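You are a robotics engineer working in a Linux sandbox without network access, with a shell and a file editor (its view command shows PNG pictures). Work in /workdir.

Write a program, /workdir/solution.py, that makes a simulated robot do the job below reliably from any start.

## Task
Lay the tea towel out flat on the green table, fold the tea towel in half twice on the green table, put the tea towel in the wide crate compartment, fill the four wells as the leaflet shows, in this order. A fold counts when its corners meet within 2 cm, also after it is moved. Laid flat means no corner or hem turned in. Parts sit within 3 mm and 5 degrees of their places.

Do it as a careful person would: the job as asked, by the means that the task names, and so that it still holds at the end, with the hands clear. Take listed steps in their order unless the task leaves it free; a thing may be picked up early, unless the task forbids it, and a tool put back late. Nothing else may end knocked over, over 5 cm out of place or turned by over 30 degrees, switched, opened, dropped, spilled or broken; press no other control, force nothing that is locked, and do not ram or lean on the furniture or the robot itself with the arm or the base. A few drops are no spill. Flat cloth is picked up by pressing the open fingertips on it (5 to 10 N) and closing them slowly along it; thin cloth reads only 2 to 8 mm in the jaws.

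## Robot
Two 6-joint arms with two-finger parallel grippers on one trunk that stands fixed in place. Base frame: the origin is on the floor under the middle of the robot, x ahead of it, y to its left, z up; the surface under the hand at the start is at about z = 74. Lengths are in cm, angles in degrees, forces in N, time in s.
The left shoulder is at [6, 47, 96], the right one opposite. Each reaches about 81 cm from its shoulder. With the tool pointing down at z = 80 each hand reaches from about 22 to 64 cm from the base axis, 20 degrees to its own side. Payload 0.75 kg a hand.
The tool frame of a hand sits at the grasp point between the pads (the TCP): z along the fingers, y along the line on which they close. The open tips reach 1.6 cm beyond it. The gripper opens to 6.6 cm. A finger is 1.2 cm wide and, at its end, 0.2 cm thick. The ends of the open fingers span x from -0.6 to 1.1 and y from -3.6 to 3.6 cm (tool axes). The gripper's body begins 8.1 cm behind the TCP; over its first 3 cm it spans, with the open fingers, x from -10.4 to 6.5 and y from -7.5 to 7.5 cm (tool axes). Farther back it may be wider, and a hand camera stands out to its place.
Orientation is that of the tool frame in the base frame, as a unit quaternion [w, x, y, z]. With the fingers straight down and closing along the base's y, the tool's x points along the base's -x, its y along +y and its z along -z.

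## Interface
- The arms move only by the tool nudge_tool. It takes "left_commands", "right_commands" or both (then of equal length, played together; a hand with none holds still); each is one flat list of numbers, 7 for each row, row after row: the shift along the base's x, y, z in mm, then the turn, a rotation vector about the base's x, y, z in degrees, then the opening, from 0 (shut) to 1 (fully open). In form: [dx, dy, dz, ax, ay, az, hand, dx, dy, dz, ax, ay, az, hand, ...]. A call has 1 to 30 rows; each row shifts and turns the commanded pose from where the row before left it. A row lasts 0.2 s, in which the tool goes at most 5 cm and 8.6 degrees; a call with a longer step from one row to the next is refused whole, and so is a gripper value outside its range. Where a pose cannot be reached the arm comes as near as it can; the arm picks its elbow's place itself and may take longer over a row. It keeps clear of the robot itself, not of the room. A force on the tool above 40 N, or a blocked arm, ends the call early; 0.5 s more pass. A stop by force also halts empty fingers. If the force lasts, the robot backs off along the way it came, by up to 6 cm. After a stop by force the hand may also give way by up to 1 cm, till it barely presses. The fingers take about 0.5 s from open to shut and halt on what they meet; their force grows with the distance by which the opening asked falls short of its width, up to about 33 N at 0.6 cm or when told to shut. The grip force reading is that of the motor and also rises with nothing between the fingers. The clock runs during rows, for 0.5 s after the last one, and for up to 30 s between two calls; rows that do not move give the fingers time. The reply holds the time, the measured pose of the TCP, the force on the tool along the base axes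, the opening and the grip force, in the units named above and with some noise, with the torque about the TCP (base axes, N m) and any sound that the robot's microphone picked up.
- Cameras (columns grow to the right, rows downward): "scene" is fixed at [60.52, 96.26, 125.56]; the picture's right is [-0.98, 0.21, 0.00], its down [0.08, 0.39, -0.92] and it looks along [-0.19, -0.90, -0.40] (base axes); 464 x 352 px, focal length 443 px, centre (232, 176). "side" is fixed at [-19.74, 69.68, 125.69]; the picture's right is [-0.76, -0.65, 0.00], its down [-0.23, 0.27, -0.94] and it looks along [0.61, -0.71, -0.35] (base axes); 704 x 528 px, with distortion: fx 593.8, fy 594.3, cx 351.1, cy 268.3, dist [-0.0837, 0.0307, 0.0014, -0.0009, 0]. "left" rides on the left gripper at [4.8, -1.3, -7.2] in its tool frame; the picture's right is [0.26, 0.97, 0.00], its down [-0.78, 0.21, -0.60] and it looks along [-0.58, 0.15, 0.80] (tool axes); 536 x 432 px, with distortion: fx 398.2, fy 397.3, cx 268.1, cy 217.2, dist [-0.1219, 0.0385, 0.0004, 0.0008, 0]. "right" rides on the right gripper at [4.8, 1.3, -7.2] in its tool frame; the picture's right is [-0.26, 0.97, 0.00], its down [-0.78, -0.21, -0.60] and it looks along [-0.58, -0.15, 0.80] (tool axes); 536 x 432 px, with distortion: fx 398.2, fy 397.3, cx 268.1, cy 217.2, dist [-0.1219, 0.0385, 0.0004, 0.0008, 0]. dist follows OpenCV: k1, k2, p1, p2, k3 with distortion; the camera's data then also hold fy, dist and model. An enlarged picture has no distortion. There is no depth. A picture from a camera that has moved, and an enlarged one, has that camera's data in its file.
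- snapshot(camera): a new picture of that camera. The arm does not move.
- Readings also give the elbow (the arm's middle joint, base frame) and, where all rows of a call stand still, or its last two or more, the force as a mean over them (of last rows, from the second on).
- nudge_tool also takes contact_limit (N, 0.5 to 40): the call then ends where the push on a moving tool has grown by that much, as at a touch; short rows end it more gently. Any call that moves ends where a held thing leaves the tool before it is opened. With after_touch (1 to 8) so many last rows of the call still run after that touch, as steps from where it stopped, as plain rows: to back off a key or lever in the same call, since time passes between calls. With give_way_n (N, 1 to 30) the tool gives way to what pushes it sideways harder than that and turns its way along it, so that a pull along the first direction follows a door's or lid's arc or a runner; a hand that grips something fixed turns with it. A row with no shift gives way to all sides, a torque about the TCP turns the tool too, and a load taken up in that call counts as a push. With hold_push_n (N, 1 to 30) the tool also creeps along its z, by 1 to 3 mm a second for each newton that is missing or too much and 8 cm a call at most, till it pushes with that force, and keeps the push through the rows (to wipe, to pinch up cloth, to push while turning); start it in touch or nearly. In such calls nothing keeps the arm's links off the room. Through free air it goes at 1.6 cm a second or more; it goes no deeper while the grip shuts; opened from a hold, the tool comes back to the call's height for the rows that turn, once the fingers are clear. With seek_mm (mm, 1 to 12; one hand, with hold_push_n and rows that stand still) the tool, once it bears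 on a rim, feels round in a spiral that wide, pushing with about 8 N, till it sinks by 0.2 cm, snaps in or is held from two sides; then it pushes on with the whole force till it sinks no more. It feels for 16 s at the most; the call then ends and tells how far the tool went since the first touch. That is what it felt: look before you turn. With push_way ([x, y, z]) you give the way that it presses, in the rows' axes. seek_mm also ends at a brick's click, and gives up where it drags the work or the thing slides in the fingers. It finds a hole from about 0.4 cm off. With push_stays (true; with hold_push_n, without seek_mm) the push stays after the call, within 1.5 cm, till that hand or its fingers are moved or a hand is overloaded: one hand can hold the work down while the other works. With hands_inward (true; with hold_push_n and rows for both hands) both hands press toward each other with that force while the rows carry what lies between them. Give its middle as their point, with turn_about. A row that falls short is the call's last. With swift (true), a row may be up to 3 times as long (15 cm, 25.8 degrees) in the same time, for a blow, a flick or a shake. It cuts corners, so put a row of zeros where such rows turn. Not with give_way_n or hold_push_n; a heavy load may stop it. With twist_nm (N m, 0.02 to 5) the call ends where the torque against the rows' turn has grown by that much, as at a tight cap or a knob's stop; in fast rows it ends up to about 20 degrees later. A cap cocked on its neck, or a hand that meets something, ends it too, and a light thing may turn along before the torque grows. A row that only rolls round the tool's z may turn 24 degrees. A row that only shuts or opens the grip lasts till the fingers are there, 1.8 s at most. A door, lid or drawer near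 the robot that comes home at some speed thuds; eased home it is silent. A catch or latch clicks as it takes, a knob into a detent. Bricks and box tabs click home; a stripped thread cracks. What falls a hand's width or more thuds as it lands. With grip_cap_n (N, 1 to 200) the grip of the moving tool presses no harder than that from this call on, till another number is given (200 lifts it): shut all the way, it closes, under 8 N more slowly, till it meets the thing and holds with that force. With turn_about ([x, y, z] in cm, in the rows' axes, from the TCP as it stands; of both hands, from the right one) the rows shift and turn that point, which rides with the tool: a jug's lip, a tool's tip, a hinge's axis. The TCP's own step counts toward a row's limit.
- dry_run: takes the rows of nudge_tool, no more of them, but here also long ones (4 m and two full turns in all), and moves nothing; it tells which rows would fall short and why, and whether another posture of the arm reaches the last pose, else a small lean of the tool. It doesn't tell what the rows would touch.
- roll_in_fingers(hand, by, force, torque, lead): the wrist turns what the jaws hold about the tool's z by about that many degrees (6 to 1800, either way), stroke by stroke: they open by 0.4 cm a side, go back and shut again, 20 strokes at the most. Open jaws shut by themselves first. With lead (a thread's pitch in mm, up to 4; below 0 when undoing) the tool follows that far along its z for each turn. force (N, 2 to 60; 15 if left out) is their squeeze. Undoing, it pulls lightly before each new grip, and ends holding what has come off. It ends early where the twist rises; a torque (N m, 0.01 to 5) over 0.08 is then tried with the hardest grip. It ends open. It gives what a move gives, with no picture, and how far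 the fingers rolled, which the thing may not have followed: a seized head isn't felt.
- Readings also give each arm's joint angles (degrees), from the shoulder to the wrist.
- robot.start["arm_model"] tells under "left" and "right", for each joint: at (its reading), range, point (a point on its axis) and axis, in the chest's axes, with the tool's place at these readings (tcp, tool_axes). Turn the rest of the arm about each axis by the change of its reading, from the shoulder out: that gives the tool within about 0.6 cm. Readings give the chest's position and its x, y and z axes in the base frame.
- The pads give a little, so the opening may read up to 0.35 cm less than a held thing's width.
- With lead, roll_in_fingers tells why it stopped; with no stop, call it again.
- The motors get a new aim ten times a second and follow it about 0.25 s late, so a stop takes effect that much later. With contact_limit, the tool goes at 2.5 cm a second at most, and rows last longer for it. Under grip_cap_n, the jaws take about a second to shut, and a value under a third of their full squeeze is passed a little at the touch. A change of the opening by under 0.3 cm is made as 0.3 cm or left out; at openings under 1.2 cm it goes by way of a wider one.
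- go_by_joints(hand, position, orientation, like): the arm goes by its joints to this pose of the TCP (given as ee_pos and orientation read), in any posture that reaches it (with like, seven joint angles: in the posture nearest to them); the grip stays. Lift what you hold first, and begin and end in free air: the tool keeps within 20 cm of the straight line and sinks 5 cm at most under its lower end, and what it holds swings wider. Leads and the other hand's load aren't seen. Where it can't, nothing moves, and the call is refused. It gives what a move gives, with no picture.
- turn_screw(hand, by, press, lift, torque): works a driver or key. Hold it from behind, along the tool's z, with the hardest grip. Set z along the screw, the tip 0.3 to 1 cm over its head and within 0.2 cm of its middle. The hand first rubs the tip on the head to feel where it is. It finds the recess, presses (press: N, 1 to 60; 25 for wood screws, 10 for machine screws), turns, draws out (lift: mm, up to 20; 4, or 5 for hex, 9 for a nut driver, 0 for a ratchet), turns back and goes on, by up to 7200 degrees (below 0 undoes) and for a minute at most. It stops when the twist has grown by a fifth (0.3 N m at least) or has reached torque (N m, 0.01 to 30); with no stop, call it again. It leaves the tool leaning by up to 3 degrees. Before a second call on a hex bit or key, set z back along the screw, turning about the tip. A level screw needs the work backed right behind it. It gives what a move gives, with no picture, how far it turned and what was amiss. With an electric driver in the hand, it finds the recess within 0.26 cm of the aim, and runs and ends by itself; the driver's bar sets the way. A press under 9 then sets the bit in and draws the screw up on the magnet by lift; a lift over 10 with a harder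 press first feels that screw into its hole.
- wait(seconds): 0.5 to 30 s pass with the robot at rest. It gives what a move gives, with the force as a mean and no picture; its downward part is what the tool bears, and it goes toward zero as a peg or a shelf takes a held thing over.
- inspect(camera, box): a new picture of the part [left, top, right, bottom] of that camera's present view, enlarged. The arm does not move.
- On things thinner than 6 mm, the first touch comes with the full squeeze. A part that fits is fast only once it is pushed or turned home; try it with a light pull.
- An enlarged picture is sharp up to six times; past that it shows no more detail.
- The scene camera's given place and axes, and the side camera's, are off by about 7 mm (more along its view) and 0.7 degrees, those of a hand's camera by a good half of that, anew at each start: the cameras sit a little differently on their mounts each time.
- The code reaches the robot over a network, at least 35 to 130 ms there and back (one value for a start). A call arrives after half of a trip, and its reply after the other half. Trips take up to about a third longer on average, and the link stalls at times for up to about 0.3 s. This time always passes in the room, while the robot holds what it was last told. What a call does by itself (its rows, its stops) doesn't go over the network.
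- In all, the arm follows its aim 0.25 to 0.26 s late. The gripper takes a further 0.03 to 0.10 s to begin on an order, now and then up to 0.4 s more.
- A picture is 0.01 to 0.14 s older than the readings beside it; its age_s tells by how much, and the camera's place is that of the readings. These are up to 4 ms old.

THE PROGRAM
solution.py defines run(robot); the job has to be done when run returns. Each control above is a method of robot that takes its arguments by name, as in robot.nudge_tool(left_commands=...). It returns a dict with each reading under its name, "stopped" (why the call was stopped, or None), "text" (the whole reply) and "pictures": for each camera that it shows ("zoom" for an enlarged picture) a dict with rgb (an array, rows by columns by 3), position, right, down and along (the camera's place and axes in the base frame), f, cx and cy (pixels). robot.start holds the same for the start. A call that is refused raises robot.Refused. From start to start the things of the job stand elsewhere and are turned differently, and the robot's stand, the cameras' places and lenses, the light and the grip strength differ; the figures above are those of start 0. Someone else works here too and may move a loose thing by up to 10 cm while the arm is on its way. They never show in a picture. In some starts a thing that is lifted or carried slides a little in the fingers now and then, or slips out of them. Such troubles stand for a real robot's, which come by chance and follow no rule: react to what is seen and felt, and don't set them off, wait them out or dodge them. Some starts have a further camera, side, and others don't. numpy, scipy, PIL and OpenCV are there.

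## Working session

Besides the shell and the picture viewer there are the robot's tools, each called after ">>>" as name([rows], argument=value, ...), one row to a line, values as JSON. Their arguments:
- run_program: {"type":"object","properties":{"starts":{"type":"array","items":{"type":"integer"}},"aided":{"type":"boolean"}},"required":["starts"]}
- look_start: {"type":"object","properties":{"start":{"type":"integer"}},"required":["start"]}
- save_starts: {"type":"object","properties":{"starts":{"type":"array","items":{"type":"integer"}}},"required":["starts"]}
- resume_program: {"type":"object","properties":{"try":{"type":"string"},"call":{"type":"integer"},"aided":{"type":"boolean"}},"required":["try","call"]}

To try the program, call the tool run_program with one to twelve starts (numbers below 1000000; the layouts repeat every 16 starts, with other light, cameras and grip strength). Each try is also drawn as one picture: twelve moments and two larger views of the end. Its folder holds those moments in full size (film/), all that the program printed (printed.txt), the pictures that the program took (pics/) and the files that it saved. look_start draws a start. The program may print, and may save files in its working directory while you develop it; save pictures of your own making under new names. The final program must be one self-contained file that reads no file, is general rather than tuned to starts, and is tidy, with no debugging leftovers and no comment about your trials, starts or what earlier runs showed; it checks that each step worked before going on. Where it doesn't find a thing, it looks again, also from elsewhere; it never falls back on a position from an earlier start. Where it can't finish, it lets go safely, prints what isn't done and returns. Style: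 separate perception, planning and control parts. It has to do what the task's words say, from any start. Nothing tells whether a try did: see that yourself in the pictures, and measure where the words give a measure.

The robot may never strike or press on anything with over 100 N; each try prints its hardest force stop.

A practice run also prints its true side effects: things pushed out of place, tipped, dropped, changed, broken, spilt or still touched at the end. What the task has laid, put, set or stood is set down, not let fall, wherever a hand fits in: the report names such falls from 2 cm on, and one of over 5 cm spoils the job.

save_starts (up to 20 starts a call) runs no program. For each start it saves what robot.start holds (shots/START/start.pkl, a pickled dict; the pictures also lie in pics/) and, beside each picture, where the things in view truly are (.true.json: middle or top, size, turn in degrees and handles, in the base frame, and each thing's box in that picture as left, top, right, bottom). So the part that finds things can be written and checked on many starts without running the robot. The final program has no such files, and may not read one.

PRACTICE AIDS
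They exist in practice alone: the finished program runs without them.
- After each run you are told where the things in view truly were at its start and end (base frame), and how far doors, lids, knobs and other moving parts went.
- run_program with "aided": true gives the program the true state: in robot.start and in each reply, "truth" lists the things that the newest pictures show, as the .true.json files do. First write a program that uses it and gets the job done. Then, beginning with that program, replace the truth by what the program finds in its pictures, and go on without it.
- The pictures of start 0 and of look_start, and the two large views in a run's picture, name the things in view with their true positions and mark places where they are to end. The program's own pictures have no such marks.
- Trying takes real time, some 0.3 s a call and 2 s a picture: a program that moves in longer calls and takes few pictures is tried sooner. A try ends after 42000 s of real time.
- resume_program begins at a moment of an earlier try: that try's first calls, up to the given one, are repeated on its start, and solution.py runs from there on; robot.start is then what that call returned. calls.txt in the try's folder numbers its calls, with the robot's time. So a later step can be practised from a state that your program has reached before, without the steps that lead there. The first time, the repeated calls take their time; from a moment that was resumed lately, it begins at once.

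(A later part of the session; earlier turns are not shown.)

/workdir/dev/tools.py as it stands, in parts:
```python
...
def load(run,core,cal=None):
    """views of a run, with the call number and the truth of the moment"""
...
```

```bash
cd /workdir; cat dev/cl2.py dev/e11.py; cat dev/t8.py dev/c1.py dev/c2.py dev/show.py dev/sh.py dev/crop.py dev/an2.py dev/t9.py dev/fake.py
```

```text
SG={'left':1,'right':-1}
def pinch_pose(k,width,z=TABLE_Z):
    s=k.get('step',0)/max(width+.2,1.5); R=turn_matrix(np.r_[across(k['n']),0]*math.degrees(math.asin(s)))@tool_axes(k['yaw'],k['pitch'])
    c=k['spot']-k['n']*k.get('plow',0)*(k['w']-width)/2
    return Pose(at_height(c,z+(width/2+.1)*s+.6*abs(R[2,0]))-R@[.25,0,TIP_REACH],R)
def press(g,poses,push):
    """from just above onto the poses; returns how much higher each hand came to rest"""
    g.play({h:g.track(h,[P,P],[3,3]) for h,P in poses.items()},None,{h:[0,0,0,push/2,push] for h in poses})
    dz={h:float(np.clip(g.pose(h).p[2]-P.p[2],-.5,.8)) for h,P in poses.items()}; return dz
def pinch(g,G,push=7,look=False,rows=6,above=7):
    for h,k in G.items(): k.setdefault('spot',(k['P'].p+k['P'].R@[.25,0,TIP_REACH])[:2])
    z=TABLE_Z+.2
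    g.move({h:upright(g,h,pinch_pose(k,k['w']).p+[0,0,above],k['yaw'],k.get('least',0)) for h,k in G.items()},by_joints=True,widths={h:G[h]['w'] for h in G},ease=False,speed=20)
    g.move({h:pinch_pose(k,k['w'],z+1.2) for h,k in G.items()},speed=10); g.settle(G,.2,2)
    dz=press(g,{h:pinch_pose(k,k['w'],z) for h,k in G.items()},push); rep(g,G,'touch')
    ws={h:list(np.linspace(k['w'],0,rows+1))+[0,0] for h,k in G.items()}
    tracks={h:g.track(h,[pinch_pose(k,max(.4,a),z+dz[h]) for a in [k['w']]+ws[h][:-1]],[1]*len(ws[h])) for h,k in G.items()}
    g.play(tracks,ws,{h:[push] for h in G}); rep(g,G,'shut')
    g.move({h:pinch_pose(dict(k,step=0),.4,z+2.8) for h,k in G.items()},speed=7,ease=False)
    if look: [g.look(h) for h in G]
def rep(g,hands,tag):
    for h in hands:
        a,b=g.pose(h),g.target(h); g.robot.say(tag,h[0],a.p,'err',a.p-b.p,turn_vector(a.R@b.R.T).round(1),'F',g.force(h),'op',g.opening(h))
def sure(g,make,hands,look=False):
    G={}; todo=list(hands)
    for k in range(4):
        now={h:make(h,k) for h in todo}; pinch(g,now,look=look); G.update(now)
        g.robot.say('TRY',k,{h:(g.opening(h),round(now[h]['w'],1),now[h]['pitch']) for h in now})
        todo=[h for h in todo if g.opening(h)<.08]
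        if not todo: return G
        [g.look(h) for h in todo]; tw(g,'retry')
    raise Failure('no grip')
def corners(g): return np.array(g.robot.truth['tea towel']['own_corners'])[:,:2]
def cpinch(g,h,i,out,k):
    c=corners(g)[i]
    if k!=2: return plan_pinch(g,h,c,out,inner=3.4+.4*k,outer=1.4)
    return corner_arch(g,h,c,out,w=5.4)
def edge(g,h,e,out,inner,w,want=None,**kw):
    G=arch(g,h,e-along(out)*(inner-w/2),out,w,0,want); G.update(inner=inner,spot=G['at'],**kw); return fit(g,h,G)
def fit(g,h,G):
    G.setdefault('spot',(G['P'].p+G['P'].R@[.25,0,TIP_REACH])[:2])
    for pitch in sorted(range(-45,46,3),key=abs):
        k=dict(G,pitch=pitch)
        if all(g.arms[h].inverse(pinch_pose(k,w,TABLE_Z+z),1.5) is not None for w,z in((k['w'],0),(k['w'],1.5),(1,0),(.4,0))): return k
    G.update(step=0); return G
def slide(g,moves,push=4):
    def at(h,xy,dz,R=None):
        if R is None:
            az=heading(xy-g.arms[h].shoulder[:2]); R=upright(g,h,at_height(xy+along(az),80),az).R
        return Pose(at_height(xy,TABLE_Z+.4+dz+.6*abs(R[2,0]))-R@[.25,0,TIP_REACH],R)
    Rs={h:at(h,max(m,key=lambda p:norm(p-g.arms[h].shoulder[:2])),0).R for h,m in moves.items()}
    g.move({h:at(h,m[0],5,Rs[h]) for h,m in moves.items()},by_joints=True,widths={h:0 for h in moves},speed=20,ease=False)
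    g.move({h:at(h,m[0],1.2,Rs[h]) for h,m in moves.items()},speed=10); g.settle(moves,.25,1)
    dz=press(g,{h:at(h,m[0],0,Rs[h]) for h,m in moves.items()},push); rep(g,moves,'stouch')
    first={h:g.pose(h).p[:2] for h in moves}; extra={h:unit(m[1]-m[0])*.3 for h,m in moves.items()}
    for k in range(2):
        g.play({h:g.track(h,[at(h,m[1]+extra[h],dz[h],Rs[h])]*2,[2 if k else 5,1]) for h,m in moves.items()},None,{h:[push] for h in moves})
        left={h:m[1]-m[0]-(g.pose(h).p[:2]-first[h]) for h,m in moves.items()}; g.robot.say('slid',left)
        if max(map(norm,left.values()))<.25: break
        for h in moves: extra[h]=extra[h]+left[h]
    for h in moves: g.resync(h)
    g.move({h:raised(g.target(h),5) for h in moves},speed=10,ease=False)
def pair_at(g,G,c,z,angle,half,spin,lean=0):
    return {h:upright(g,h,at_height(c+along(angle)*half*SG[h],z),spin[h],int(G[h].get('least',0)*lean)) for h in G}
def go(g,poses,**kw): g.move({h:[p[h] for p in poses] for h in poses[0]},by_joints=True,**kw)
def pair_now(g):
    now={h:g.target(h).p for h in HANDS}; d=now['left']-now['right']; return (now['left']+now['right'])/2,heading(d),norm(d[:2])/2
def hoist(g,G,top,start,half,spin=None,pair=90):
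    mid,a0,h0=pair_now(g); turn=wrap(pair-a0); spin=spin or {h:G[h]['yaw']+turn for h in G}; half=half or h0+.2
    at=lambda c,z,t:pair_at(g,G,c,z,a0+turn*t,h0+(half-h0)*t,{h:G[h]['yaw']+(spin[h]-G[h]['yaw'])*t for h in G},1-t)
    return at,mid
def centre_fold(g,G,length,y,sense):
    start=np.array([41-sense*13.,y]); top=75.6+length; at,mid=hoist(g,G,top,start,None); way=np.array([sense,0.]); travel=min(26,length+8)
    go(g,[at(mid[:2],mid[2]+(top+2.5-mid[2])*t,0) for t in(.5,1)]+[at(mid[:2]+(start-mid[:2])*t,top+3,t) for t in np.linspace(0,1,7)[1:]],speed=12,rest=3); both(g,'hung')
    go(g,[at(start+way*x,z,1) for x,z in((0,top+1),(4,top-2),(travel*.55,top-length*.5),(travel-2.5,78),(travel,76.6))],speed=10); rep(g,G,'laid'); tw(g,'laid')
    end=start+way*travel; wipe(g,{h:way for h in G}); return end
def wipe(g,ways,w=3,far=3):
    g.jaws({h:w for h in ways},3)
    def on(h,d,z):
        T=g.target(h); p=T.p+np.r_[ways[h]*d,z]; p[0]=max(p[0],26); P=Pose(p,T.R)
        return P if g.arms[h].inverse(P,-3) is not None else upright(g,h,p,heading(-T.R[:,0]))
    g.move({h:[on(h,far,.3),on(h,far,3),on(h,0,8)] for h in ways},speed=10,by_joints=True,ease=False)
def flatten(g,S):
    s=SG; robot=g.robot; outs={3:(65,-105),5:(62,-108)}[S]; tw(g,'parked')
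    G=sure(g,lambda h,k:cpinch(g,h,2 if h=='left' else 3,outs[h=='right'],k),HANDS)
    edge0={'left':outs[0]-135,'right':outs[1]+135}; y=-2; span=25; x0=29.5; top=120
    spin={h:final_spin(G[h],edge0[h],-90*s[h],-135*s[h]) for h in G}
    mid,a0,half=pair_now(g); half=min(half,span/2); path={h:[] for h in G}
    for t in np.linspace(0,1,11)[1:]:
        c=at_height(mid[:2]+(np.array([x0,y])-mid[:2])*t**2,mid[2]+(top-mid[2])*min(1,t*1.3))
        for h in G: path[h].append(upright(g,h,c+np.r_[along(a0+wrap(90-a0)*t)*(half+(span/2-half)*t)*s[h],0],G[h]['yaw']+(spin[h]-G[h]['yaw'])*t))
    g.move(path,speed=18,rest=3,by_joints=True); tw(g,'hang')
    g.move({h:[upright(g,h,[x0+24*t,y+s[h]*span/2,top-21*t],spin[h]) for t in np.linspace(0,1,6)[1:]] for h in G},speed=14,by_joints=True)
    g.jaws({'right':6.6})
    g.move({'right':[raised(upright(g,'right',[52,-26,101],spin['right']),0),viewing_pose('right',(30,4,74),34,tool_axes(70,12))]},by_joints=True,speed=20); g.look('right'); C=tw(g,'let go')
    e=heading(C[0]-C[1]); R=sure(g,lambda h,k:cpinch(g,h,1,e+225,k),['right'])['right']
    G2={'left':dict(G['left'],yaw=spin['left'],n=along(heading(G['left']['n'])+spin['left']-G['left']['yaw']),out=45),'right':R}
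    if G2['left']['n']@along(45)<0: G2['left']['n']=-G2['left']['n']
    hang_lay(g,G2,{'left':180,'right':e+90},40,29.5,7.5,63,28.8); C=overview(g,'lay2',(42,7.5))
    if max(abs(norm(C-np.roll(C,1,0))-[45,30.3,45,30.3]))>1.6:
        e=heading(C[2]-C[1]); G=sure(g,lambda h,k:cpinch(g,h,2 if h=='left' else 1,e+45 if h=='left' else e+135,k),HANDS)
        hang_lay(g,G,{'left':e+180,'right':e},41,29.5,7.5,63,28.8); C=overview(g,'lay3',(42,7.5))
def start_up(robot):
    g=Rig(robot); N=int(os.getcwd().split('start')[-1]); S=N%16
    for h in HANDS: g.arms[h].errors=np.array(CAL[N][h]); g.resync(h)
    g.move({h:Pose(np.array([34,SG[h]*25,100.]),tool_axes(0)) for h in HANDS},by_joints=True,speed=20,ease=False)
    for n,to in {3:[('blue matchbox',(66,42)),('wax melt bar',(59,50)),('candle tin',(38,49))],5:[('blue matchbox',(66,38)),('wax melt bar',(48,50)),('small oil bottle',(36,50))]}[S]:
        park(g,n,to)
        if n=='candle tin':
            g.move({'left':viewing_pose('left',(44,38,74),40,tool_axes(0,-10))},by_joints=True); g.look('left')
            if norm(np.array(robot.truth[n]['centre'][:2])-to)>4: park(g,n,to)
    return g,S,(N//16)*2+(S==5)
def close_looks(g,c,dist=28):
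    g.move({'left':viewing_pose('left',(c[0],c[1]+2,74),dist,tool_axes(-50,10)),'right':Pose(np.array([36,-28,100.]),tool_axes(0))},by_joints=True,widths={h:6.6 for h in HANDS},speed=20); g.look('left')
    g.move({'left':Pose(np.array([36,28,100.]),tool_axes(0)),'right':viewing_pose('right',(c[0],c[1]-2,74),dist,tool_axes(50,10))},by_joints=True,speed=20); g.look('right')
VARIANTS=[('P',1,'T1'),('Q',-1,'T1'),('P',-1,'T2'),('Q',1,'T2'),('P',1,'T3'),('Q',-1,'T3'),('Q',-1,'T1'),('P',1,'T1'),('Q',1,'T2'),('P',-1,'T2'),('Q',1,'T3'),('P',-1,'T3')]
def fold1(g,sense,short=1.0,y=5.):
    robot=g.robot
    def make(h,k):
        C=corners(g); near,far=(C[1]+C[2])/2,(C[0]+C[3])/2; u=unit(far-near); v=unit(C[2]+C[3]-C[0]-C[1])
        return arch(g,h,(far-u*(2.5+.4*k) if h=='left' else near+u*(2.5+.4*k))+v*sense*short,heading(v),5.4,0,0)
    G=sure(g,make,HANDS); tw(g,'gripped'); robot.say('GRIP1 CALL',robot.n)
    centre_fold(g,G,19.8,y,sense); top,low=((3,2),(0,1)) if sense>0 else ((0,1),(3,2))
    for k in range(4):
        C=overview(g,'fold1',(41-sense*5,y)) if k in(0,1) else tw(g,'fold1'); gap=[C[b]-C[t] for t,b in zip(top,low)]; robot.say('GAP1',*gap)
        if max(map(norm,gap))<.5 or k==3: break
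        v=unit(C[top[0]]-C[top[1]]); u=-across(v)*sense
        slide(g,{h:(C[t]+u*2-v*2*SG[h],C[b]+u*2-v*2*SG[h]) for h,t,b in zip(HANDS,top,low) if norm(C[t]-C[b])>.35})
    robot.say('FOLD1 CALL',robot.n)
def frame1(g,sense):
    C=corners(g); L,R=(C[0]+C[3])/2,(C[1]+C[2])/2; v=unit(L-R); return L,R,v,-across(v)*sense
def fold2P(g,sense,y):
    def make(h,k):
        L,R,v,u=frame1(g,sense); m=(L+R)/2
        if (h=='right')==(sense>0): return edge(g,h,m,heading(-u),3+.3*k,4.8,-90,step=.2,plow=1)
        return arch(g,h,m+u*(22.2-2),heading(v),5.4,0,0,least=20 if sense<0 else 0)
    G=sure(g,make,HANDS,True); tw(g,'gripped2'); g.robot.say('GRIP2 CALL',g.robot.n)
    end=centre_fold(g,G,13,y,-1); return end+[5,0],np.array([-1.,0])
def fold2Q(g,sense,y):
    def make(h,k):
        L,R,v,u=frame1(g,sense); opened=(h=='left')==(sense>0); c=R if opened else R+u*22.2; o=-u if opened else u
        G=plan_pinch(g,h,c,heading(unit(o-v)),inner=3.4+.3*k,outer=1.4,swing=0); G.update(step=.2,plow=1); return fit(g,h,G)
    G=sure(g,make,HANDS,True); tw(g,'gripped2'); g.robot.say('GRIP2 CALL',g.robot.n)
    inset=3.4/2**.5; top=75.6+30.3-inset; start=np.array([26.5,y]); at,mid=hoist(g,G,top,start,11.2-inset+.3); X=np.array([1.,0]); start[0]=28
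    go(g,[at(mid[:2]+(np.array([38,y])-mid[:2])*t,mid[2]+(top+2.5-mid[2])*t,0) for t in(.5,1)]+[at(np.array([38,y])+(start-[38,y])*t,top+3,t) for t in np.linspace(0,1,7)[1:]],speed=14,rest=3); both(g,'hung')
    go(g,[at(start+X*x,z,1) for x,z in((0,top+1),(4,top-2),(17,top-14),(29,79),(32.5,77))],speed=12); rep(g,G,'flat'); C=tw(g,'flipped'); [g.look(h) for h in G]
    hem=(C[0]+C[3])/2; o=hem+[inset,-11.2*sense]; g.robot.say('aim',o,'open loop',start[0]+32.5-(30.3-inset)+inset)
    far=start[0]+32.5; go(g,[at(np.array([far+(o[0]-far)*t,y+(o[1]-y)*t]),77+9*math.sin(math.pi*t)**.8,1) for t in(.1,.25,.4,.6,.8)]+[at(o+X*.5,79,1)],speed=10); [g.look(h) for h in G]
    go(g,[at(o,76.7,1)],speed=5); rep(g,G,'laid'); tw(g,'laid')
    g.jaws({h:4 for h in G},4,{h:Pose(g.target(h).p+np.r_[unit(np.array([-1.,SG[h]]))*1.8,0],g.target(h).R) for h in G}); g.move({h:raised(g.target(h),7) for h in G},speed=10,ease=False)
    return o+[5,0],np.array([1.,0])
def transfer(g,kind,c,crease,open_right):
    h='right'; robot=g.robot; box=np.array([42,-30.5]); inner=3.5
    def make(h,k):
        C=corners(g); m=C.mean(0); yr=m[1] if open_right else m[1]-22.3
        if kind=='T3': return edge(g,h,np.array([m[0]+crease[0]*15.2,yr+11.2]),heading(crease),inner+.3*k,5.6,90*crease[0],step=.4,plow=1)
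        return edge(g,h,np.array([m[0]+crease[0]*7.3,yr]),-90,inner+.3*k,5.6,0,step=.4,plow=1)
    G=sure(g,make,[h],True); C=tw(g,'gripped3'); robot.say('GRIP3 CALL',robot.n); k=G[h]; p=g.target(h).p; y0=k['yaw']; n=np.r_[k['n'],0]*np.sign(k['n']@(crease if kind=='T3' else [0,-1]))
    L=(15 if kind=='T3' else 22.5)-inner; H=76.1+L; way=np.array([0,-1.]) if kind=='T3' else np.array([1.,0]); half=10.2 if kind=='T3' else 13.3; turn=wrap(heading(way)-heading(n))
    a=box-way*(half+2); b=box+way*(half-inner-1); U=lambda xy,z,t:upright(g,h,at_height(xy,z),y0+turn*t)
    lean=lambda xy,z,d:Pose(at_height(xy,z),leaned(y0+turn,way,d))
    q=p[:2]-n[:2]*L*.4
    g.move({h:[U(p[:2]-n[:2]*2,p[2]+6,0),U(q,H+2,0),U(q,H+6,.1),U((q+a)/2,H+6,.5),U(a,H+6,1)]},speed=10,by_joints=True,rest=3); both(g,'hang3'); g.look(h)
    g.move({h:[lean(a,H+2.5,0),lean(a+(b-a)*.25,H-1,0),lean(a+(b-a)*.7,84,5),lean(b-way*.5,79,10),lean(b,77.2,10)]},speed=8,by_joints=True); both(g,'held3'); g.look(h)
    g.jaws({h:2.6},3,{h:lean(b+way*.8,77.8,10)}); g.move({h:[lean(b+way*1.5,80,10),lean(b,88,5)]},speed=8); C=tw(g,'MOVED'); robot.say('GAP3',C-C.mean(0))
    g.move({h:viewing_pose(h,(*box,74),34,tool_axes(20,-5))},by_joints=True,widths={h:6.6}); g.look(h); both(g,'end')
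def main(robot):
    g,S,K=start_up(robot); how,sense,kind=VARIANTS[K]; robot.say('variant',how,sense,kind)
    flatten(g,S); robot.say('FLAT CALL',robot.n); fold1(g,sense,y=2. if how=='P' and sense>0 else 5.)
    c,crease=(fold2P if how=='P' else fold2Q)(g,sense,-3.5 if kind=='T3' else -1); C=tw(g,'FOLD2'); robot.say('GAP2',C-C.mean(0))
    close_looks(g,c); robot.say('FOLD2 CALL',robot.n)
    transfer(g,kind,c,crease,(how=='P')==(sense>0))
from tools import *
import core
from core import *
S=[0,1,2,3,4,5,8,9,12,13,14,15]
def chroma(v):
    f=v.smooth+4; c=np.log(f[...,[0,2]]/f[...,1:2])
    g=(c[...,0]<-.11)&(c[...,1]<-.08)&(f[...,1]>70)&(f[...,1]<250)
    t=np.median(c[g],0) if g.mean()>.02 else np.array([-.19,-.23])
    return c-t
ims=[]
for s in S:
    arms,V=load(f'005_start{s}',core); V=V[:20]
    hid={h:grown(np.percentile([v.smooth.max(2) for v in V if v.arm.hand==h],80,axis=0)<80,5) for h in HANDS}
    X,Y=np.meshgrid(np.arange(92,12,-.25),np.arange(62,-86,-.25),indexing='ij'); G=np.dstack([X,Y,X*0+74.1])
    free=np.zeros(X.shape); seen=np.zeros(X.shape); acc=np.zeros(X.shape+(3,)); W=np.zeros(X.shape)
    for v in V:
        c=chroma(v); tab=(c[...,0]<.085)&(abs(c[...,1])<.11)&(c[...,0]>-.15)&(v.smooth[...,1]>45)
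        u=v.project(G).astype(np.float32); rm=lambda a:cv2.remap(a.astype(np.float32),u[...,0],u[...,1],cv2.INTER_LINEAR)
        ok=rm(~hid[v.arm.hand])>.99; t=rm(tab)*ok; free+=t; seen+=ok
        d=G-v.camera.p; w=ok*(-d[...,2]/norm(d))**30+1e-12*ok; acc+=rm(v.rgb)*w[...,None]; W+=w
    im=(acc/np.maximum(W,1e-20)[...,None]); m=(free>.6); im[m]=(40,90,40); im[seen==0]=(0,0,80)
    im=im.astype(np.uint8).copy()
    for x in range(20,91,10): cv2.line(im,(0,int((92-x)*4)),(8,int((92-x)*4)),(255,255,0))
    for c in truth(s)['tea towel']['own_corners']: cv2.circle(im,(int((62-c[1])*4),int((92-c[0])*4)),3,(0,255,255))
    cv2.putText(im,str(s),(12,20),0,.7,(255,255,0),2); ims.append(im)
sheet(ims,3,'a.png')
from tools import *
from lib0 import *
from scipy.optimize import least_squares
from scipy.ndimage import map_coordinates
import sys
def views(run,h):
    L=pickle.load(open(f'/workdir/runs/{run}/log.pkl','rb')); out=[]; last=None; prev=None
    for n,kw,r,c in L:
        if 'left_ee_pos' in r: prev=last; last=r; cmd=c
        if h in r.get('pictures',{}): out.append(dict(r['pictures'][h],read=last,prev=prev,cmd=cmd))
    return out
def masks(rgb):
    f=cv2.GaussianBlur(rgb.astype(np.float32),(0,0),0.8); R,G,B=f[...,0],f[...,1],f[...,2]; S=R+G+B+1
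    green=((G-R)/S>0.025)&((G-B)/S>0.02)&(S>150)
    wood=((R-B)/S>0.06)&(R>=G-1)&(S>170)
    return green,wood
def hull_res(p,R,c,box,pts):
    u=proj(p,box,R,c); idx=cv2.convexHull(u.astype(np.float32),returnPoints=False).ravel()
    return idx
def undist(p,uv):
    K=np.array([[p['f'],0,p['cx']],[0,p.get('fy',p['f']),p['cy']],[0,0,1]])
    return cv2.undistortPointsIter(np.asarray(uv,np.float64).reshape(-1,1,2),K,np.array(p.get('dist',np.zeros(5)),float),None,None,(3,20,1e-8)).reshape(-1,2)
def silfit(p,C):
    g,w=masks(p['rgb']); 
    n,lab,st,_=cv2.connectedComponentsWithStats(cv2.morphologyEx(w.astype(np.uint8),cv2.MORPH_OPEN,np.ones((5,5))))
    k=1+np.argmax(st[1:,4]); w=lab==k
    e=w&(cv2.dilate(g.astype(np.uint8),np.ones((5,5)))>0)&~(cv2.erode(w.astype(np.uint8),np.ones((3,3)))>0)
    uv=np.argwhere(e)[:,::-1]; xy=undist(p,uv)
    box=np.array([[x,y,z] for x in(-14,14) for y in(-14.4,14.4) for z in(0,3.6)])+C
    def res(x):
        R=vrot(x[:3])@camR(p); Y=(box-p['position']-x[3:])@R; u=Y[:,:2]/Y[:,2:]
        H=u[cv2.convexHull(u.astype(np.float32),returnPoints=False).ravel()]
        d=np.roll(H,-1,0)-H; nn=np.c_[d[:,1],-d[:,0]]/np.linalg.norm(d,axis=1)[:,None]
        return np.r_[((xy[:,None]-H)*nn).sum(-1).max(1)*400,x[3:]*2,x[:3]*.1]
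    o=least_squares(res,np.zeros(6),loss='soft_l1',f_scale=3); o=least_squares(res,o.x,loss='cauchy',f_scale=1)
    return o.x,len(uv),np.median(abs(o.fun))
def rectify(p,R,c,z,x0,x1,y0,y1,res=0.05):
    X,Y=np.meshgrid(np.arange(x1,x0,-res),np.arange(y1,y0,-res),indexing='ij')
    u=proj(p,np.dstack([X,Y,np.full_like(X,z)]),R,c).astype(np.float32)
    return cv2.remap(p['rgb'],u[...,0],u[...,1],cv2.INTER_CUBIC)
if __name__=='__main__':
  ims=[]
  for s in (0,11,3):
    C=np.array([42,-34 if s==3 else -44,74.])
    for i,p in enumerate(views(f'004_start{s}','right')):
        if i==1: continue
        x,n,m=silfit(p,C)
        if s==0: print(s,i,x,n,round(m,2))
        if s==11 and i in(2,3,4,7,8,11): ims.append(rectify(p,vrot(x[:3])@camR(p),p['position']+x[3:],77.6,27,57,-60,-48,0.04))
  sheet(ims,6,'a.png')
from c1 import *
def seg(a,b,step=0.5,trim=0.25):
    a,b=np.array(a,float),np.array(b,float); L=np.linalg.norm(b-a); t=(b-a)/L
    s=np.linspace(trim,L-trim,max(2,int(L/step)))[:,None]; return np.c_[a+s*t,np.tile(t,(len(s),1))]
def rect(cx,cy,a,b,z,step=0.5):
    c=[(cx-a,cy-b,z),(cx+a,cy-b,z),(cx+a,cy+b,z),(cx-a,cy+b,z)]
    return np.vstack([seg(c[i],c[(i+1)%4],step) for i in range(4)])
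def circ(cx,cy,r,z,n=30):
    t=np.linspace(0,2*np.pi,n,endpoint=False); return np.c_[cx+r*np.cos(t),cy+r*np.sin(t),t*0+z,-np.sin(t),np.cos(t),t*0]
def model(w):
    wy=w[0]; z=w[1]
    return np.vstack([circ(w[2],wy,w[3],z),rect(w[4],wy,w[5],w[6],z,.3),rect(w[7],wy,w[8],w[9],z,.3),circ(w[10],wy,w[11],z,20)])
W0=np.array([-10.6,3.6,9.52,2.8,2.54,1.02,2.6,-3.56,.87,1.9,-9.82,1.7])
def fingermask(vs):
    m=np.percentile([v['rgb'].max(2) for v in vs],70,axis=0)<75
    return cv2.dilate(cv2.morphologyEx(m.astype(np.uint8),cv2.MORPH_CLOSE,np.ones((9,9))),np.ones((11,11)))>0
def edges(p,R,c,M,bad,rng,feat):
    u=proj(p,M[:,:3],R,c); t=proj(p,M[:,:3]+M[:,3:]*.01,R,c)-u; n=np.c_[t[:,1],-t[:,0]]/np.linalg.norm(t,axis=1)[:,None]
    s=np.arange(-rng-1,rng+1.01,.5); P=u[:,None]+s[None,:,None]*n[:,None]
    ok=(P[...,0]>2).all(1)&(P[...,0]<533).all(1)&(P[...,1]>2).all(1)&(P[...,1]<429).all(1)&(((M[:,:3]-c)@R)[:,2]>5)
    ok&=map_coordinates(bad.astype(float),[P[...,1],P[...,0]],order=0).max(1)==0
    v=map_coordinates(feat,[P[...,1],P[...,0]],order=1); g=abs(v[:,2:]-v[:,:-2]); k=g[:,1:-1].argmax(1)+1; i=np.arange(len(k))
    a,b,cc=g[i,k-1],g[i,k],g[i,k+1]; d=s[1:-1][k]+.25*np.clip((a-cc)/(a-2*b+cc-1e-9),-1,1)
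    ok&=(b>0.02)&(abs(d)<rng-.5)
    return ok,u+d[:,None]*n,n
def outer(c,C):
    out=[]
    cs=np.array([(-14,-14.4),(14,-14.4),(14,14.4),(-14,14.4)])
    for i in range(4):
        a,b=cs[i],cs[(i+1)%4]; n=unit([b[1]-a[1],a[0]-b[0]]); z=0 if (c[:2]-C[:2]-a)@n>0 else 3.6
        out.append(seg([*a,z],[*b,z],.6,1))
    return np.vstack(out)
def refine(p,C,x,bad,w=W0):
    f=cv2.GaussianBlur(p['rgb'].astype(np.float32),(0,0),0.8); lum=np.log(f.sum(2)+20); ch=f[...,0]-f[...,1]; ch=ch/250
    off=np.r_[C,0,0,0]
    for rng in(5,3,2.5):
        R=vrot(x[:3])@camR(p); c=p['position']+x[3:]
        M1=model(w)+off; M2=outer(c,C)+off
        o1,u1,n1=edges(p,R,c,M1,bad,rng,lum); o2,u2,n2=edges(p,R,c,M2,bad,rng,ch)
        X=np.vstack([M1[o1],M2[o2]])[:,:3]; u=np.vstack([u1[o1],u2[o2]]); n=np.vstack([n1[o1],n2[o2]])
        o=least_squares(lambda x:np.r_[((proj(p,X,vrot(x[:3])@camR(p),p['position']+x[3:])-u)*n).sum(1),x[3:]*.3],x,loss='cauchy',f_scale=.5); x=o.x
    cov=np.linalg.pinv(o.jac.T@o.jac)*.25
    return x,np.median(abs(o.fun)),np.sqrt(np.diag(cov)),(o1,u1,n1,M2[o2,:3],u2[o2],n2[o2])
if __name__=='__main__':
  D={}
  for s in (0,11,3):
    C=np.array([42,-34 if s==3 else -44,74.]); vs=views(f'004_start{s}','right'); bad=fingermask(vs); D[s]=[]
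    for i,p in enumerate(vs):
        if i<2 or (i-2)%4==3: continue
        x,n,m=silfit(p,C); x,m,sd,e=refine(p,C,x,bad)
        if e[0].sum()<40: continue
        R=vrot(x[:3])@camR(p); c=p['position']+x[3:]; Rt=quat_R(p['read']['right_orientation']); pt=np.array(p['read']['right_ee_pos'])
        dt=c+vrot(x[:3])@(pt-p['position'])-pt
        print(s,i,'rot',x[:3],'in tool',Rt.T@x[:3],'dtcp',dt,'in tool',Rt.T@dt,'res %.2f'%m,sd[:3].max().round(2))
        D[s].append((p,x,e,C))
  pickle.dump(D,open('d2.pkl','wb'))
import sys,re,glob
run=sys.argv[1]; pat=re.compile(sys.argv[2]); only=sys.argv[3].split(',') if len(sys.argv)>3 and sys.argv[3] else None
for d in sorted(glob.glob(f'/workdir/runs/{run}_start*'),key=lambda d:int(d.split('start')[1].split('_')[0])):
    s=d.split('start')[1]
    if only and s not in only: continue
    print('==',s)
    for l in open(d+'/dev.txt').read().replace('\n ',' ').split('\n'):
        if pat.search(l): print(re.sub(r' +',' ',l.replace(', 74.1]',']').replace(', ',' '))[:int(sys.argv[4]) if len(sys.argv)>4 else 170])
import sys
from tools import *
run=sys.argv[1]; L=pickle.load(open(f'/workdir/runs/{run}/log.pkl','rb')); cams=sys.argv[2].split(','); a,b=int(sys.argv[3]),int(sys.argv[4])
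ims=[]
for i,(n,kw,r) in enumerate(L):
    if n=='snapshot' and kw['camera'] in cams and a<=i<=b:
        im=np.ascontiguousarray(r['pictures'][kw['camera']]['rgb']).copy(); cv2.putText(im,f'{i} {kw["camera"][0]}',(5,25),0,.9,(255,255,0),2); ims.append(im)
print(len(ims)); sheet(ims,int(sys.argv[5]),sys.argv[7] if len(sys.argv)>7 else 'a.png',float(sys.argv[6]))
import sys
from tools import *
# usage: crop.py out cols scale run:call:x0,y0,x1,y1 ...
ims=[]; logs={}
for a in sys.argv[4:]:
    p=a.split(':'); run=p[0]
    if run not in logs: logs[run]=pickle.load(open(f'/workdir/runs/{run}/log.pkl','rb'))
    n,kw,r=logs[run][int(p[1])]; im=np.ascontiguousarray(list(r['pictures'].values())[0]['rgb'])
    if len(p)>2: x0,y0,x1,y1=map(int,p[2].split(',')); im=im[y0:y1,x0:x1]
    k=float(sys.argv[3])/im.shape[1]; im=cv2.resize(im,None,fx=k,fy=k,interpolation=cv2.INTER_CUBIC); cv2.putText(im,run[9:]+':'+p[1],(5,25),0,.8,(255,255,0),2); ims.append(im)
sheet(ims,int(sys.argv[2]),sys.argv[1])
import sys,re,glob,numpy as np
from tools import *
def states(d):
    out=[]
    for l in open(d+'/dev.txt'):
        m=re.match(r'\[(\d+) (\d+)s \d+r\] (.*?) open (\S+) top (\S+) (\[\[.*\]\])',l)
        if m: out.append((m[3],np.array(eval(m[6])),int(m[1]),float(m[4]),float(m[5])))
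    return out
def runs(run): return sorted(glob.glob(f'/workdir/runs/{run}_start*'),key=lambda d:int(d.split('start')[1].split('_')[0]))
def skew(C,held=None):
    u=C[2]+C[3]-C[0]-C[1]; v=C[0]+C[3]-C[1]-C[2]
    return -np.degrees(np.arcsin(u@v/np.linalg.norm(u)/np.linalg.norm(v)))
if __name__=='__main__':
  for d in runs(sys.argv[1]):
    print(d.split('start')[1],' | '.join('%s %.1f (%s)'%(t,skew(C),' '.join('%.1f'%x for x in np.linalg.norm(C-np.roll(C,-1,0),axis=1))) for t,C,*_ in states(d) if re.match(sys.argv[2],t)))
from fake import *
import os,time
for n in map(int,sys.argv[1:]):
    os.makedirs(f'/tmp/start{n}',exist_ok=True); os.chdir(f'/tmp/start{n}'); t0=time.time()
    f=Fake(n%16); sol.np.set_printoptions(precision=2)
    def tw(g,tag):
        T=g.robot.truth['tea towel']; C={'let go':[(28,-17),(28,12),(53,10),(53,0)],'lay2':[(58,-13),(27.7,-13),(27.7,32),(58,32)],'flipped':[(31,-13),(50,-13),(50,32),(31,32)],'FOLD1':[(31,-13),(31,-13),(31,32),(31,32)],'flipped2':[(30,-11)]*4}.get(tag)
        if C: g.robot.truth['tea towel']=dict(T,own_corners=[list(c)+[74] for c in C])
        return np.array(g.robot.truth['tea towel']['own_corners'],float)[:,:2]
    sol.tw=tw; sol.run(f); print(n,f.t,time.time()-t0)
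"""kinematic stand-in for dry checks"""
import sys,pickle,numpy as np,importlib.util
from tools import start,truth,Rot
spec=importlib.util.spec_from_file_location('sol','/workdir/solution.py'); sol=importlib.util.module_from_spec(spec); spec.loader.exec_module(sol)
class Fake:
    Refused=RuntimeError
    def __init__(s,n):
        s.start=dict(start(n)); s.start['truth']=list(truth(n).values()); s.r=dict(s.start); s.g=sol.Rig(s); s.aim=dict(s.g.aim); s.t=0
    def nudge_tool(s,**kw):
        r=dict(s.r,stopped=None,text='',pictures={}); r.pop('arm_model',0); r.pop('truth',0)
        for h in sol.HANDS:
            rows=np.reshape(kw.get(h+'_commands',[]),(-1,7)); a=s.g.arms[h]
            for row in rows:
                assert sol.norm(row[:3])<=50 and sol.norm(row[3:6])<=8.6 and 0<=row[6]<=1,row
                s.aim[h]=sol.Pose(s.aim[h].p+row[:3]/10,sol.turn_matrix(row[3:6])@s.aim[h].R); q=a.inverse(s.aim[h],-12)
                assert q is not None,(h,s.aim[h])
                if ((q<a.low)|(q>a.high)).any(): print('limit',h,q)
                F=a.sag(q)-a.rest_error(q,1); q=np.clip(np.array(r[h+'_joint angles'])[a.JOINTS],q+a.sag(q)-F,q+a.sag(q)+F); r[h+'_joint angles']=list(np.insert(q,2,0)); r[h+'_opening']=max(.2,row[6]*6.6)
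                P=a.forward(q); r[h+'_ee_pos']=list(P.p); r[h+'_orientation']=list(np.roll(Rot.from_matrix(P.R).as_quat(),1))
            if len(rows): n=len(rows)
        s.t+=n*.2+.6; r['t']=s.t; s.r=r; return r
    def snapshot(s,camera): return dict(pictures={camera:s.start['pictures'][camera]})
```

View /workdir/start0/pics/000_scene.png

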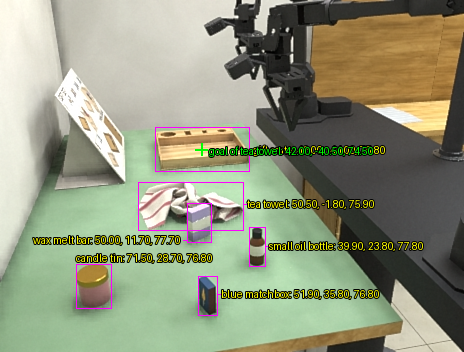

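```bash
cd /workdir; ls runs; ls runs/014_start3 runs/014_start3/film; cat runs/014_start3/dev.txt | cut -c1-220 | head -80; python3 -c "
import json
print(json.dumps(json.load(open('shots/3/pics/000_scene.true.json')))[:5000])"; ls shots/3/pics
```

```text
002_start0
003_start3
004_start0
004_start11
004_start3
005_start0
005_start1
005_start12
005_start13
005_start14
005_start15
005_start2
005_start3
005_start4
005_start5
005_start8
005_start9
006_start1
006_start3
006_start5
007_start15
007_start3
007_start5
008_start5
009_start15
009_start3
009_start5
010_start15
010_start3
010_start5
011_start19
011_start21
011_start3
011_start35
011_start37
011_start5
011_start51
011_start53
011_start67
011_start69
011_start83
011_start85
012_start19
012_start21
012_start3
012_start35
012_start37
012_start5
012_start51
012_start53
012_start67
012_start69
012_start83
012_start85
013_start19
013_start21
013_start3
013_start35
013_start37
013_start5
013_start51
013_start53
013_start67
013_start69
013_start83
013_start85
014_start19
014_start21
014_start3
014_start35
014_start37
014_start5
014_start51
014_start53
014_start67
014_start69
014_start83
014_start85
runs/014_start3:
calls.txt
dev.txt
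film
film.png
log.pkl
pics
printed.txt
solution.py

runs/014_start3/film:
00_0s.png
01_25s.png
02_43s.png
03_61s.png
04_79s.png
05_99s.png
06_114s.png
07_138s.png
08_155s.png
09_175s.png
10_198s.png
11_215s.png
[21 43s 129r] variant {'swing': 0, 'sweep': 1.0, 'drop': 0.8, 'side': 7.6}
[22 43s 130r] parked open 0.29 top 80.2 [[34.0, 12.2, 74.1], [42.1, 11.3, 74.1], [55.5, 14.3, 74.1], [46.7, -12.0, 74.1]]
[29 55s 232r] TRY 0 {'left': (0.0, 4.8, 3, 1.0), 'right': (0.18, 4.8, 0, 1.0)}
[31 55s 236r] retry open 0.3 top 80.1 [[34.0, 12.2, 74.1], [42.1, 11.3, 74.1], [55.7, 14.3, 74.1], [47.5, -9.0, 76.8]]
[37 65s 352r] TRY 1 {'left': (0.22, 5.2, 3, 1.0)}
[39 70s 401r] hang open 0.12 top 121.3 [[24.9, -18.0, 76.8], [25.3, 11.4, 77.0], [29.3, 10.7, 121.3], [29.2, -14.2, 118.4]]
[44 79s 469r] let go open 0.52 top 99.7 [[35.5, -18.4, 74.1], [27.3, 11.5, 74.1], [52.9, 10.4, 99.7], [55.8, -3.6, 74.7]]
[49 89s 524r] TRY 0 {'right': (0.18, 4.8, 9, 1.0)}
[51 94s 563r] hang open 0.16 top 107.0 [[64.4, -14.7, 76.5], [62.2, -10.8, 104.1], [62.2, 29.0, 107.0], [62.3, 29.9, 76.6]]
[52 99s 595r] laid l tip [29.33 29.1  74.73] err [-0.17 -0.35 -0.07] op 0.2
[52 99s 595r] laid r tip [ 29.44 -10.1   75.02] err [-0.06  0.35  0.22] op 0.18
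[53 99s 596r] laid open 0.96 top 77.5 [[59.0, -13.3, 74.1], [29.5, -10.5, 74.8], [30.1, 29.2, 77.5], [57.4, 31.8, 74.1]]
[59 107s 621r] lay2 open 0.98 top 75.2 [[59.0, -13.3, 74.1], [28.6, -11.6, 74.1], [27.0, 31.3, 75.2], [57.4, 31.8, 74.1]]
[65 120s 674r] TRY 0 {'left': (0.18, 4.8, 0, 1.0), 'right': (0.2, 4.8, 0, 1.0)}
[67 125s 708r] hang open 0.17 top 106.4 [[63.4, -14.3, 76.4], [62.1, -11.2, 104.5], [62.3, 29.2, 106.4], [64.3, 30.4, 77.5]]
[68 130s 740r] laid l tip [29.48 29.59 74.94] err [-0.02 -0.01  0.14] op 0.18
[68 130s 740r] laid r tip [ 29.71 -10.76  74.79] err [ 0.21 -0.17 -0.01] op 0.18
[69 130s 742r] laid open 0.99 top 77.2 [[59.0, -13.7, 74.1], [29.7, -10.9, 75.2], [29.9, 29.5, 77.2], [58.1, 31.4, 74.1]]
[75 138s 765r] lay3 open 1.0 top 76.2 [[59.0, -13.7, 74.1], [28.6, -12.1, 74.1], [28.4, 30.6, 76.2], [58.1, 31.4, 74.1]]
[75 138s 765r] FLAT CALL 75
[81 151s 815r] TRY 0 {'left': (0.18, 4.8, 0, 1.0), 'right': (0.26, 4.8, 0, 1.0)}
[82 151s 816r] gripped open 0.95 top 79.6 [[58.1, -13.3, 74.1], [30.8, -9.9, 76.7], [31.6, 28.3, 79.6], [57.0, 31.4, 74.1]]
[82 151s 816r] gripped l tip [30.83 28.2  76.85] err [ 0.16 -0.15  0.15] op 0.18
[82 151s 816r] gripped r tip [30.85 -9.67 76.69] err [-0.    0.15 -0.01] op 0.26
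[82 151s 816r] inset [array([2.4, 2.4]), array([2.4, 2.4])]
[85 155s 851r] hung open 0.15 top 107.7 [[29.9, -14.0, 77.6], [27.3, -10.7, 105.0], [28.5, 29.8, 107.7], [29.8, 31.0, 77.3]]
[87 160s 879r] flipped open 0.66 top 86.7 [[32.8, -13.9, 74.2], [51.2, -10.9, 84.0], [52.3, 29.5, 86.7], [32.7, 31.1, 75.0]]
[96 164s 912r] over open 0.5 top 83.4 [[32.4, -14.0, 74.2], [38.8, -11.7, 80.7], [39.6, 28.7, 83.4], [33.1, 30.8, 75.0]]
[97 167s 926r] down l tip [35.39 28.39 75.07] err [-0.08  0.03  0.07] op 0.18
[97 167s 926r] down r tip [ 34.87 -11.51  75.16] err [0.03 0.13 0.16] op 0.2
[97 167s 926r] aim [array([35.47, 28.36]), array([ 34.84, -11.63])]
[98 167s 928r] held1 open 0.5 top 77.8 [[32.4, -14.0, 74.2], [34.9, -11.8, 75.1], [36.2, 28.4, 77.8], [33.1, 31.0, 75.0]]
[106 175s 959r] FOLD1 open 0.5 top 75.6 [[32.4, -14.0, 74.1], [33.6, -12.8, 74.3], [32.2, 30.9, 75.4], [33.2, 30.9, 75.0]]
[106 175s 959r] GAP1 [-1.  0.] [1.2 1.2]
[106 175s 959r] FOLD1 CALL 106
[112 186s 1010r] TRY 0 {'right': (0.48, 4.9, 0, 1.0)}
[114 186s 1013r] gripped2 open 0.48 top 78.5 [[35.0, -14.4, 74.7], [35.7, -13.2, 75.7], [32.2, 29.9, 75.5], [33.3, 29.9, 75.0]]
[117 192s 1064r] hung2 open 0.06 top 121.3 [[33.2, -19.8, 115.5], [33.1, -18.6, 116.7], [33.4, -14.5, 76.4], [35.1, -17.0, 76.5]]
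[120 197s 1116r] flipped2 open 0.33 top 92.9 [[34.1, 9.6, 86.1], [33.8, 10.4, 87.7], [32.9, -11.9, 74.1], [36.0, -14.9, 74.1]]
[126 202s 1160r] over2 open 0.28 top 86.3 [[37.2, -9.1, 81.8], [36.9, -7.6, 82.5], [32.9, -11.9, 74.1], [36.0, -14.9, 74.1]]
[127 205s 1185r] down r tip [41.35 -8.8  75.51] err [-0.04  0.15  0.21] op 0.44
[127 205s 1185r] aim (array([41.39, -8.95, 74.  ]), 9.463961319450164)
[128 205s 1187r] held2 open 0.28 top 78.0 [[34.8, -12.6, 74.4], [35.7, -11.4, 74.6], [32.9, -11.9, 74.1], [36.0, -15.0, 74.1]]
[132 208s 1211r] FOLD2 open 0.28 top 77.8 [[34.0, -12.5, 74.4], [35.0, -11.3, 74.6], [32.9, -11.9, 74.1], [36.0, -15.0, 74.1]]
[132 208s 1211r] GAP2 [[-0.48  0.18]
 [ 0.52  1.38]
 [-1.58  0.78]
 [ 1.52 -2.32]] 4.38
[136 215s 1231r] FOLD2 CALL 136
[136 215s 1231r] Traceback (most recent call last):
  File "solution.py", line 718, in run
    main(tap)
    ~~~~^^^^^
  File "solution.py", line 847, in main
    fold2(g,side,9,sweep,drop); robot.say('FOLD2 CALL',robot.n); transfer(g,(7.6,5.5)[K%2],sweep,drop)
                                                                 ~~~~~~~~^^^^^^^^^^^^^^^^^^^^^^^^^^^^^
  File "solution.py", line 837, in transfer
    G=sure(g,make,[h]); k=G[h]; g.look(h); tw(g,'gripped3'); p=tip_of(g.target(h)); L=22.5-k.inner; a=box[0]-15; b=box[0]+11.6-k.inner; y=box[1]+side-7.6
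  File "solution.py", line 746, in sure
    now={h:make(h,k) for h in todo}; held=g.pinch(now); G.update(now)
           ~~~~^^^^^
  File "solution.py", line 836, in make
    C=corners(g); return end_pinch(g,h,np.array([C[:,0].mean()+side,C[:,1].min()]),u,3.4+.3*k+min(1,np.ptp(C[:,1])),4,90,sweep)
                         ~~~~~~~~~^^^^^^^^^^^^^^^^^^^^^^^^^^^^^^^^^^^^^^^^^^^^^^^^^^^^^^^^^^^^^^^^^^^^^^^^^^^^^^^^^^^^^^^^^^^^^
  File "solution.py", line 814, in end_pinch
    if not opts: raise Failure('no end pinch %s'%e)
                 ^^^^^^^^^^^^^^^^^^^^^^^^^^^^^^^^^^
<run_path>.Failure: no end pinch [ 42.08 -15.  ]

{"time_s": 0.0, "things": [{"name": "tea towel", "centre": [43.0, 4.9, 75.8], "corners": [[29.4, 8.3, 74.6], [46.7, -12.0, 74.1], [57.2, 6.7, 74.1], [55.5, 14.3, 74.1]], "top_z": 80.2, "own_corners": [[34.0, 12.2, 74.1], [42.1, 11.3, 74.1], [55.5, 14.3, 74.1], [46.7, -12.0, 74.1]], "lies_open": 0.29, "box": [185, 156, 248, 212]}, {"name": "green table", "top": [55.0, -4.0, 74.0], "size": [118.0, 67.9], "yaw": 90.0}, {"name": "wide crate compartment", "top": [42.0, -30.5, 74.5], "size": [20.4, 26.6], "yaw": -90.0}, {"name": "candle tin", "centre": [43.8, 35.1, 76.8], "size": [5.5, 5.5, 5.6], "yaw": 0.0, "tilt": 0, "foot_top_z": [74.0, 79.6], "box": [119, 171, 138, 191]}, {"name": "wax melt bar", "centre": [58.6, 25.3, 77.7], "size": [5.0, 1.8, 7.5], "yaw": -157.0, "tilt": 0, "foot_top_z": [74.0, 81.5], "box": [154, 140, 164, 160]}, {"name": "blue matchbox", "centre": [29.1, 26.2, 76.8], "size": [3.6, 1.5, 5.6], "yaw": 148.0, "tilt": 0, "foot_top_z": [74.0, 79.6], "box": [139, 204, 154, 221]}, {"name": "small oil bottle", "centre": [48.1, 42.6, 77.8], "size": [3.2, 3.2, 7.6], "yaw": -111.0, "tilt": 0, "foot_top_z": [74.0, 81.6], "box": [104, 164, 118, 181]},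 {"name": "gift crate", "centre": [42.0, -34.0, 75.8], "size": [28.8, 28.0, 3.6], "yaw": -90.0, "tilt": 0, "foot_top_z": [74.0, 77.6], "box": [262, 146, 353, 211]}]}
000_left.json
000_left.png
000_left.true.json
000_right.json
000_right.png
000_right.true.json
000_scene.json
000_scene.png
000_scene.true.json
000_side.json
000_side.png
000_side.true.json
```

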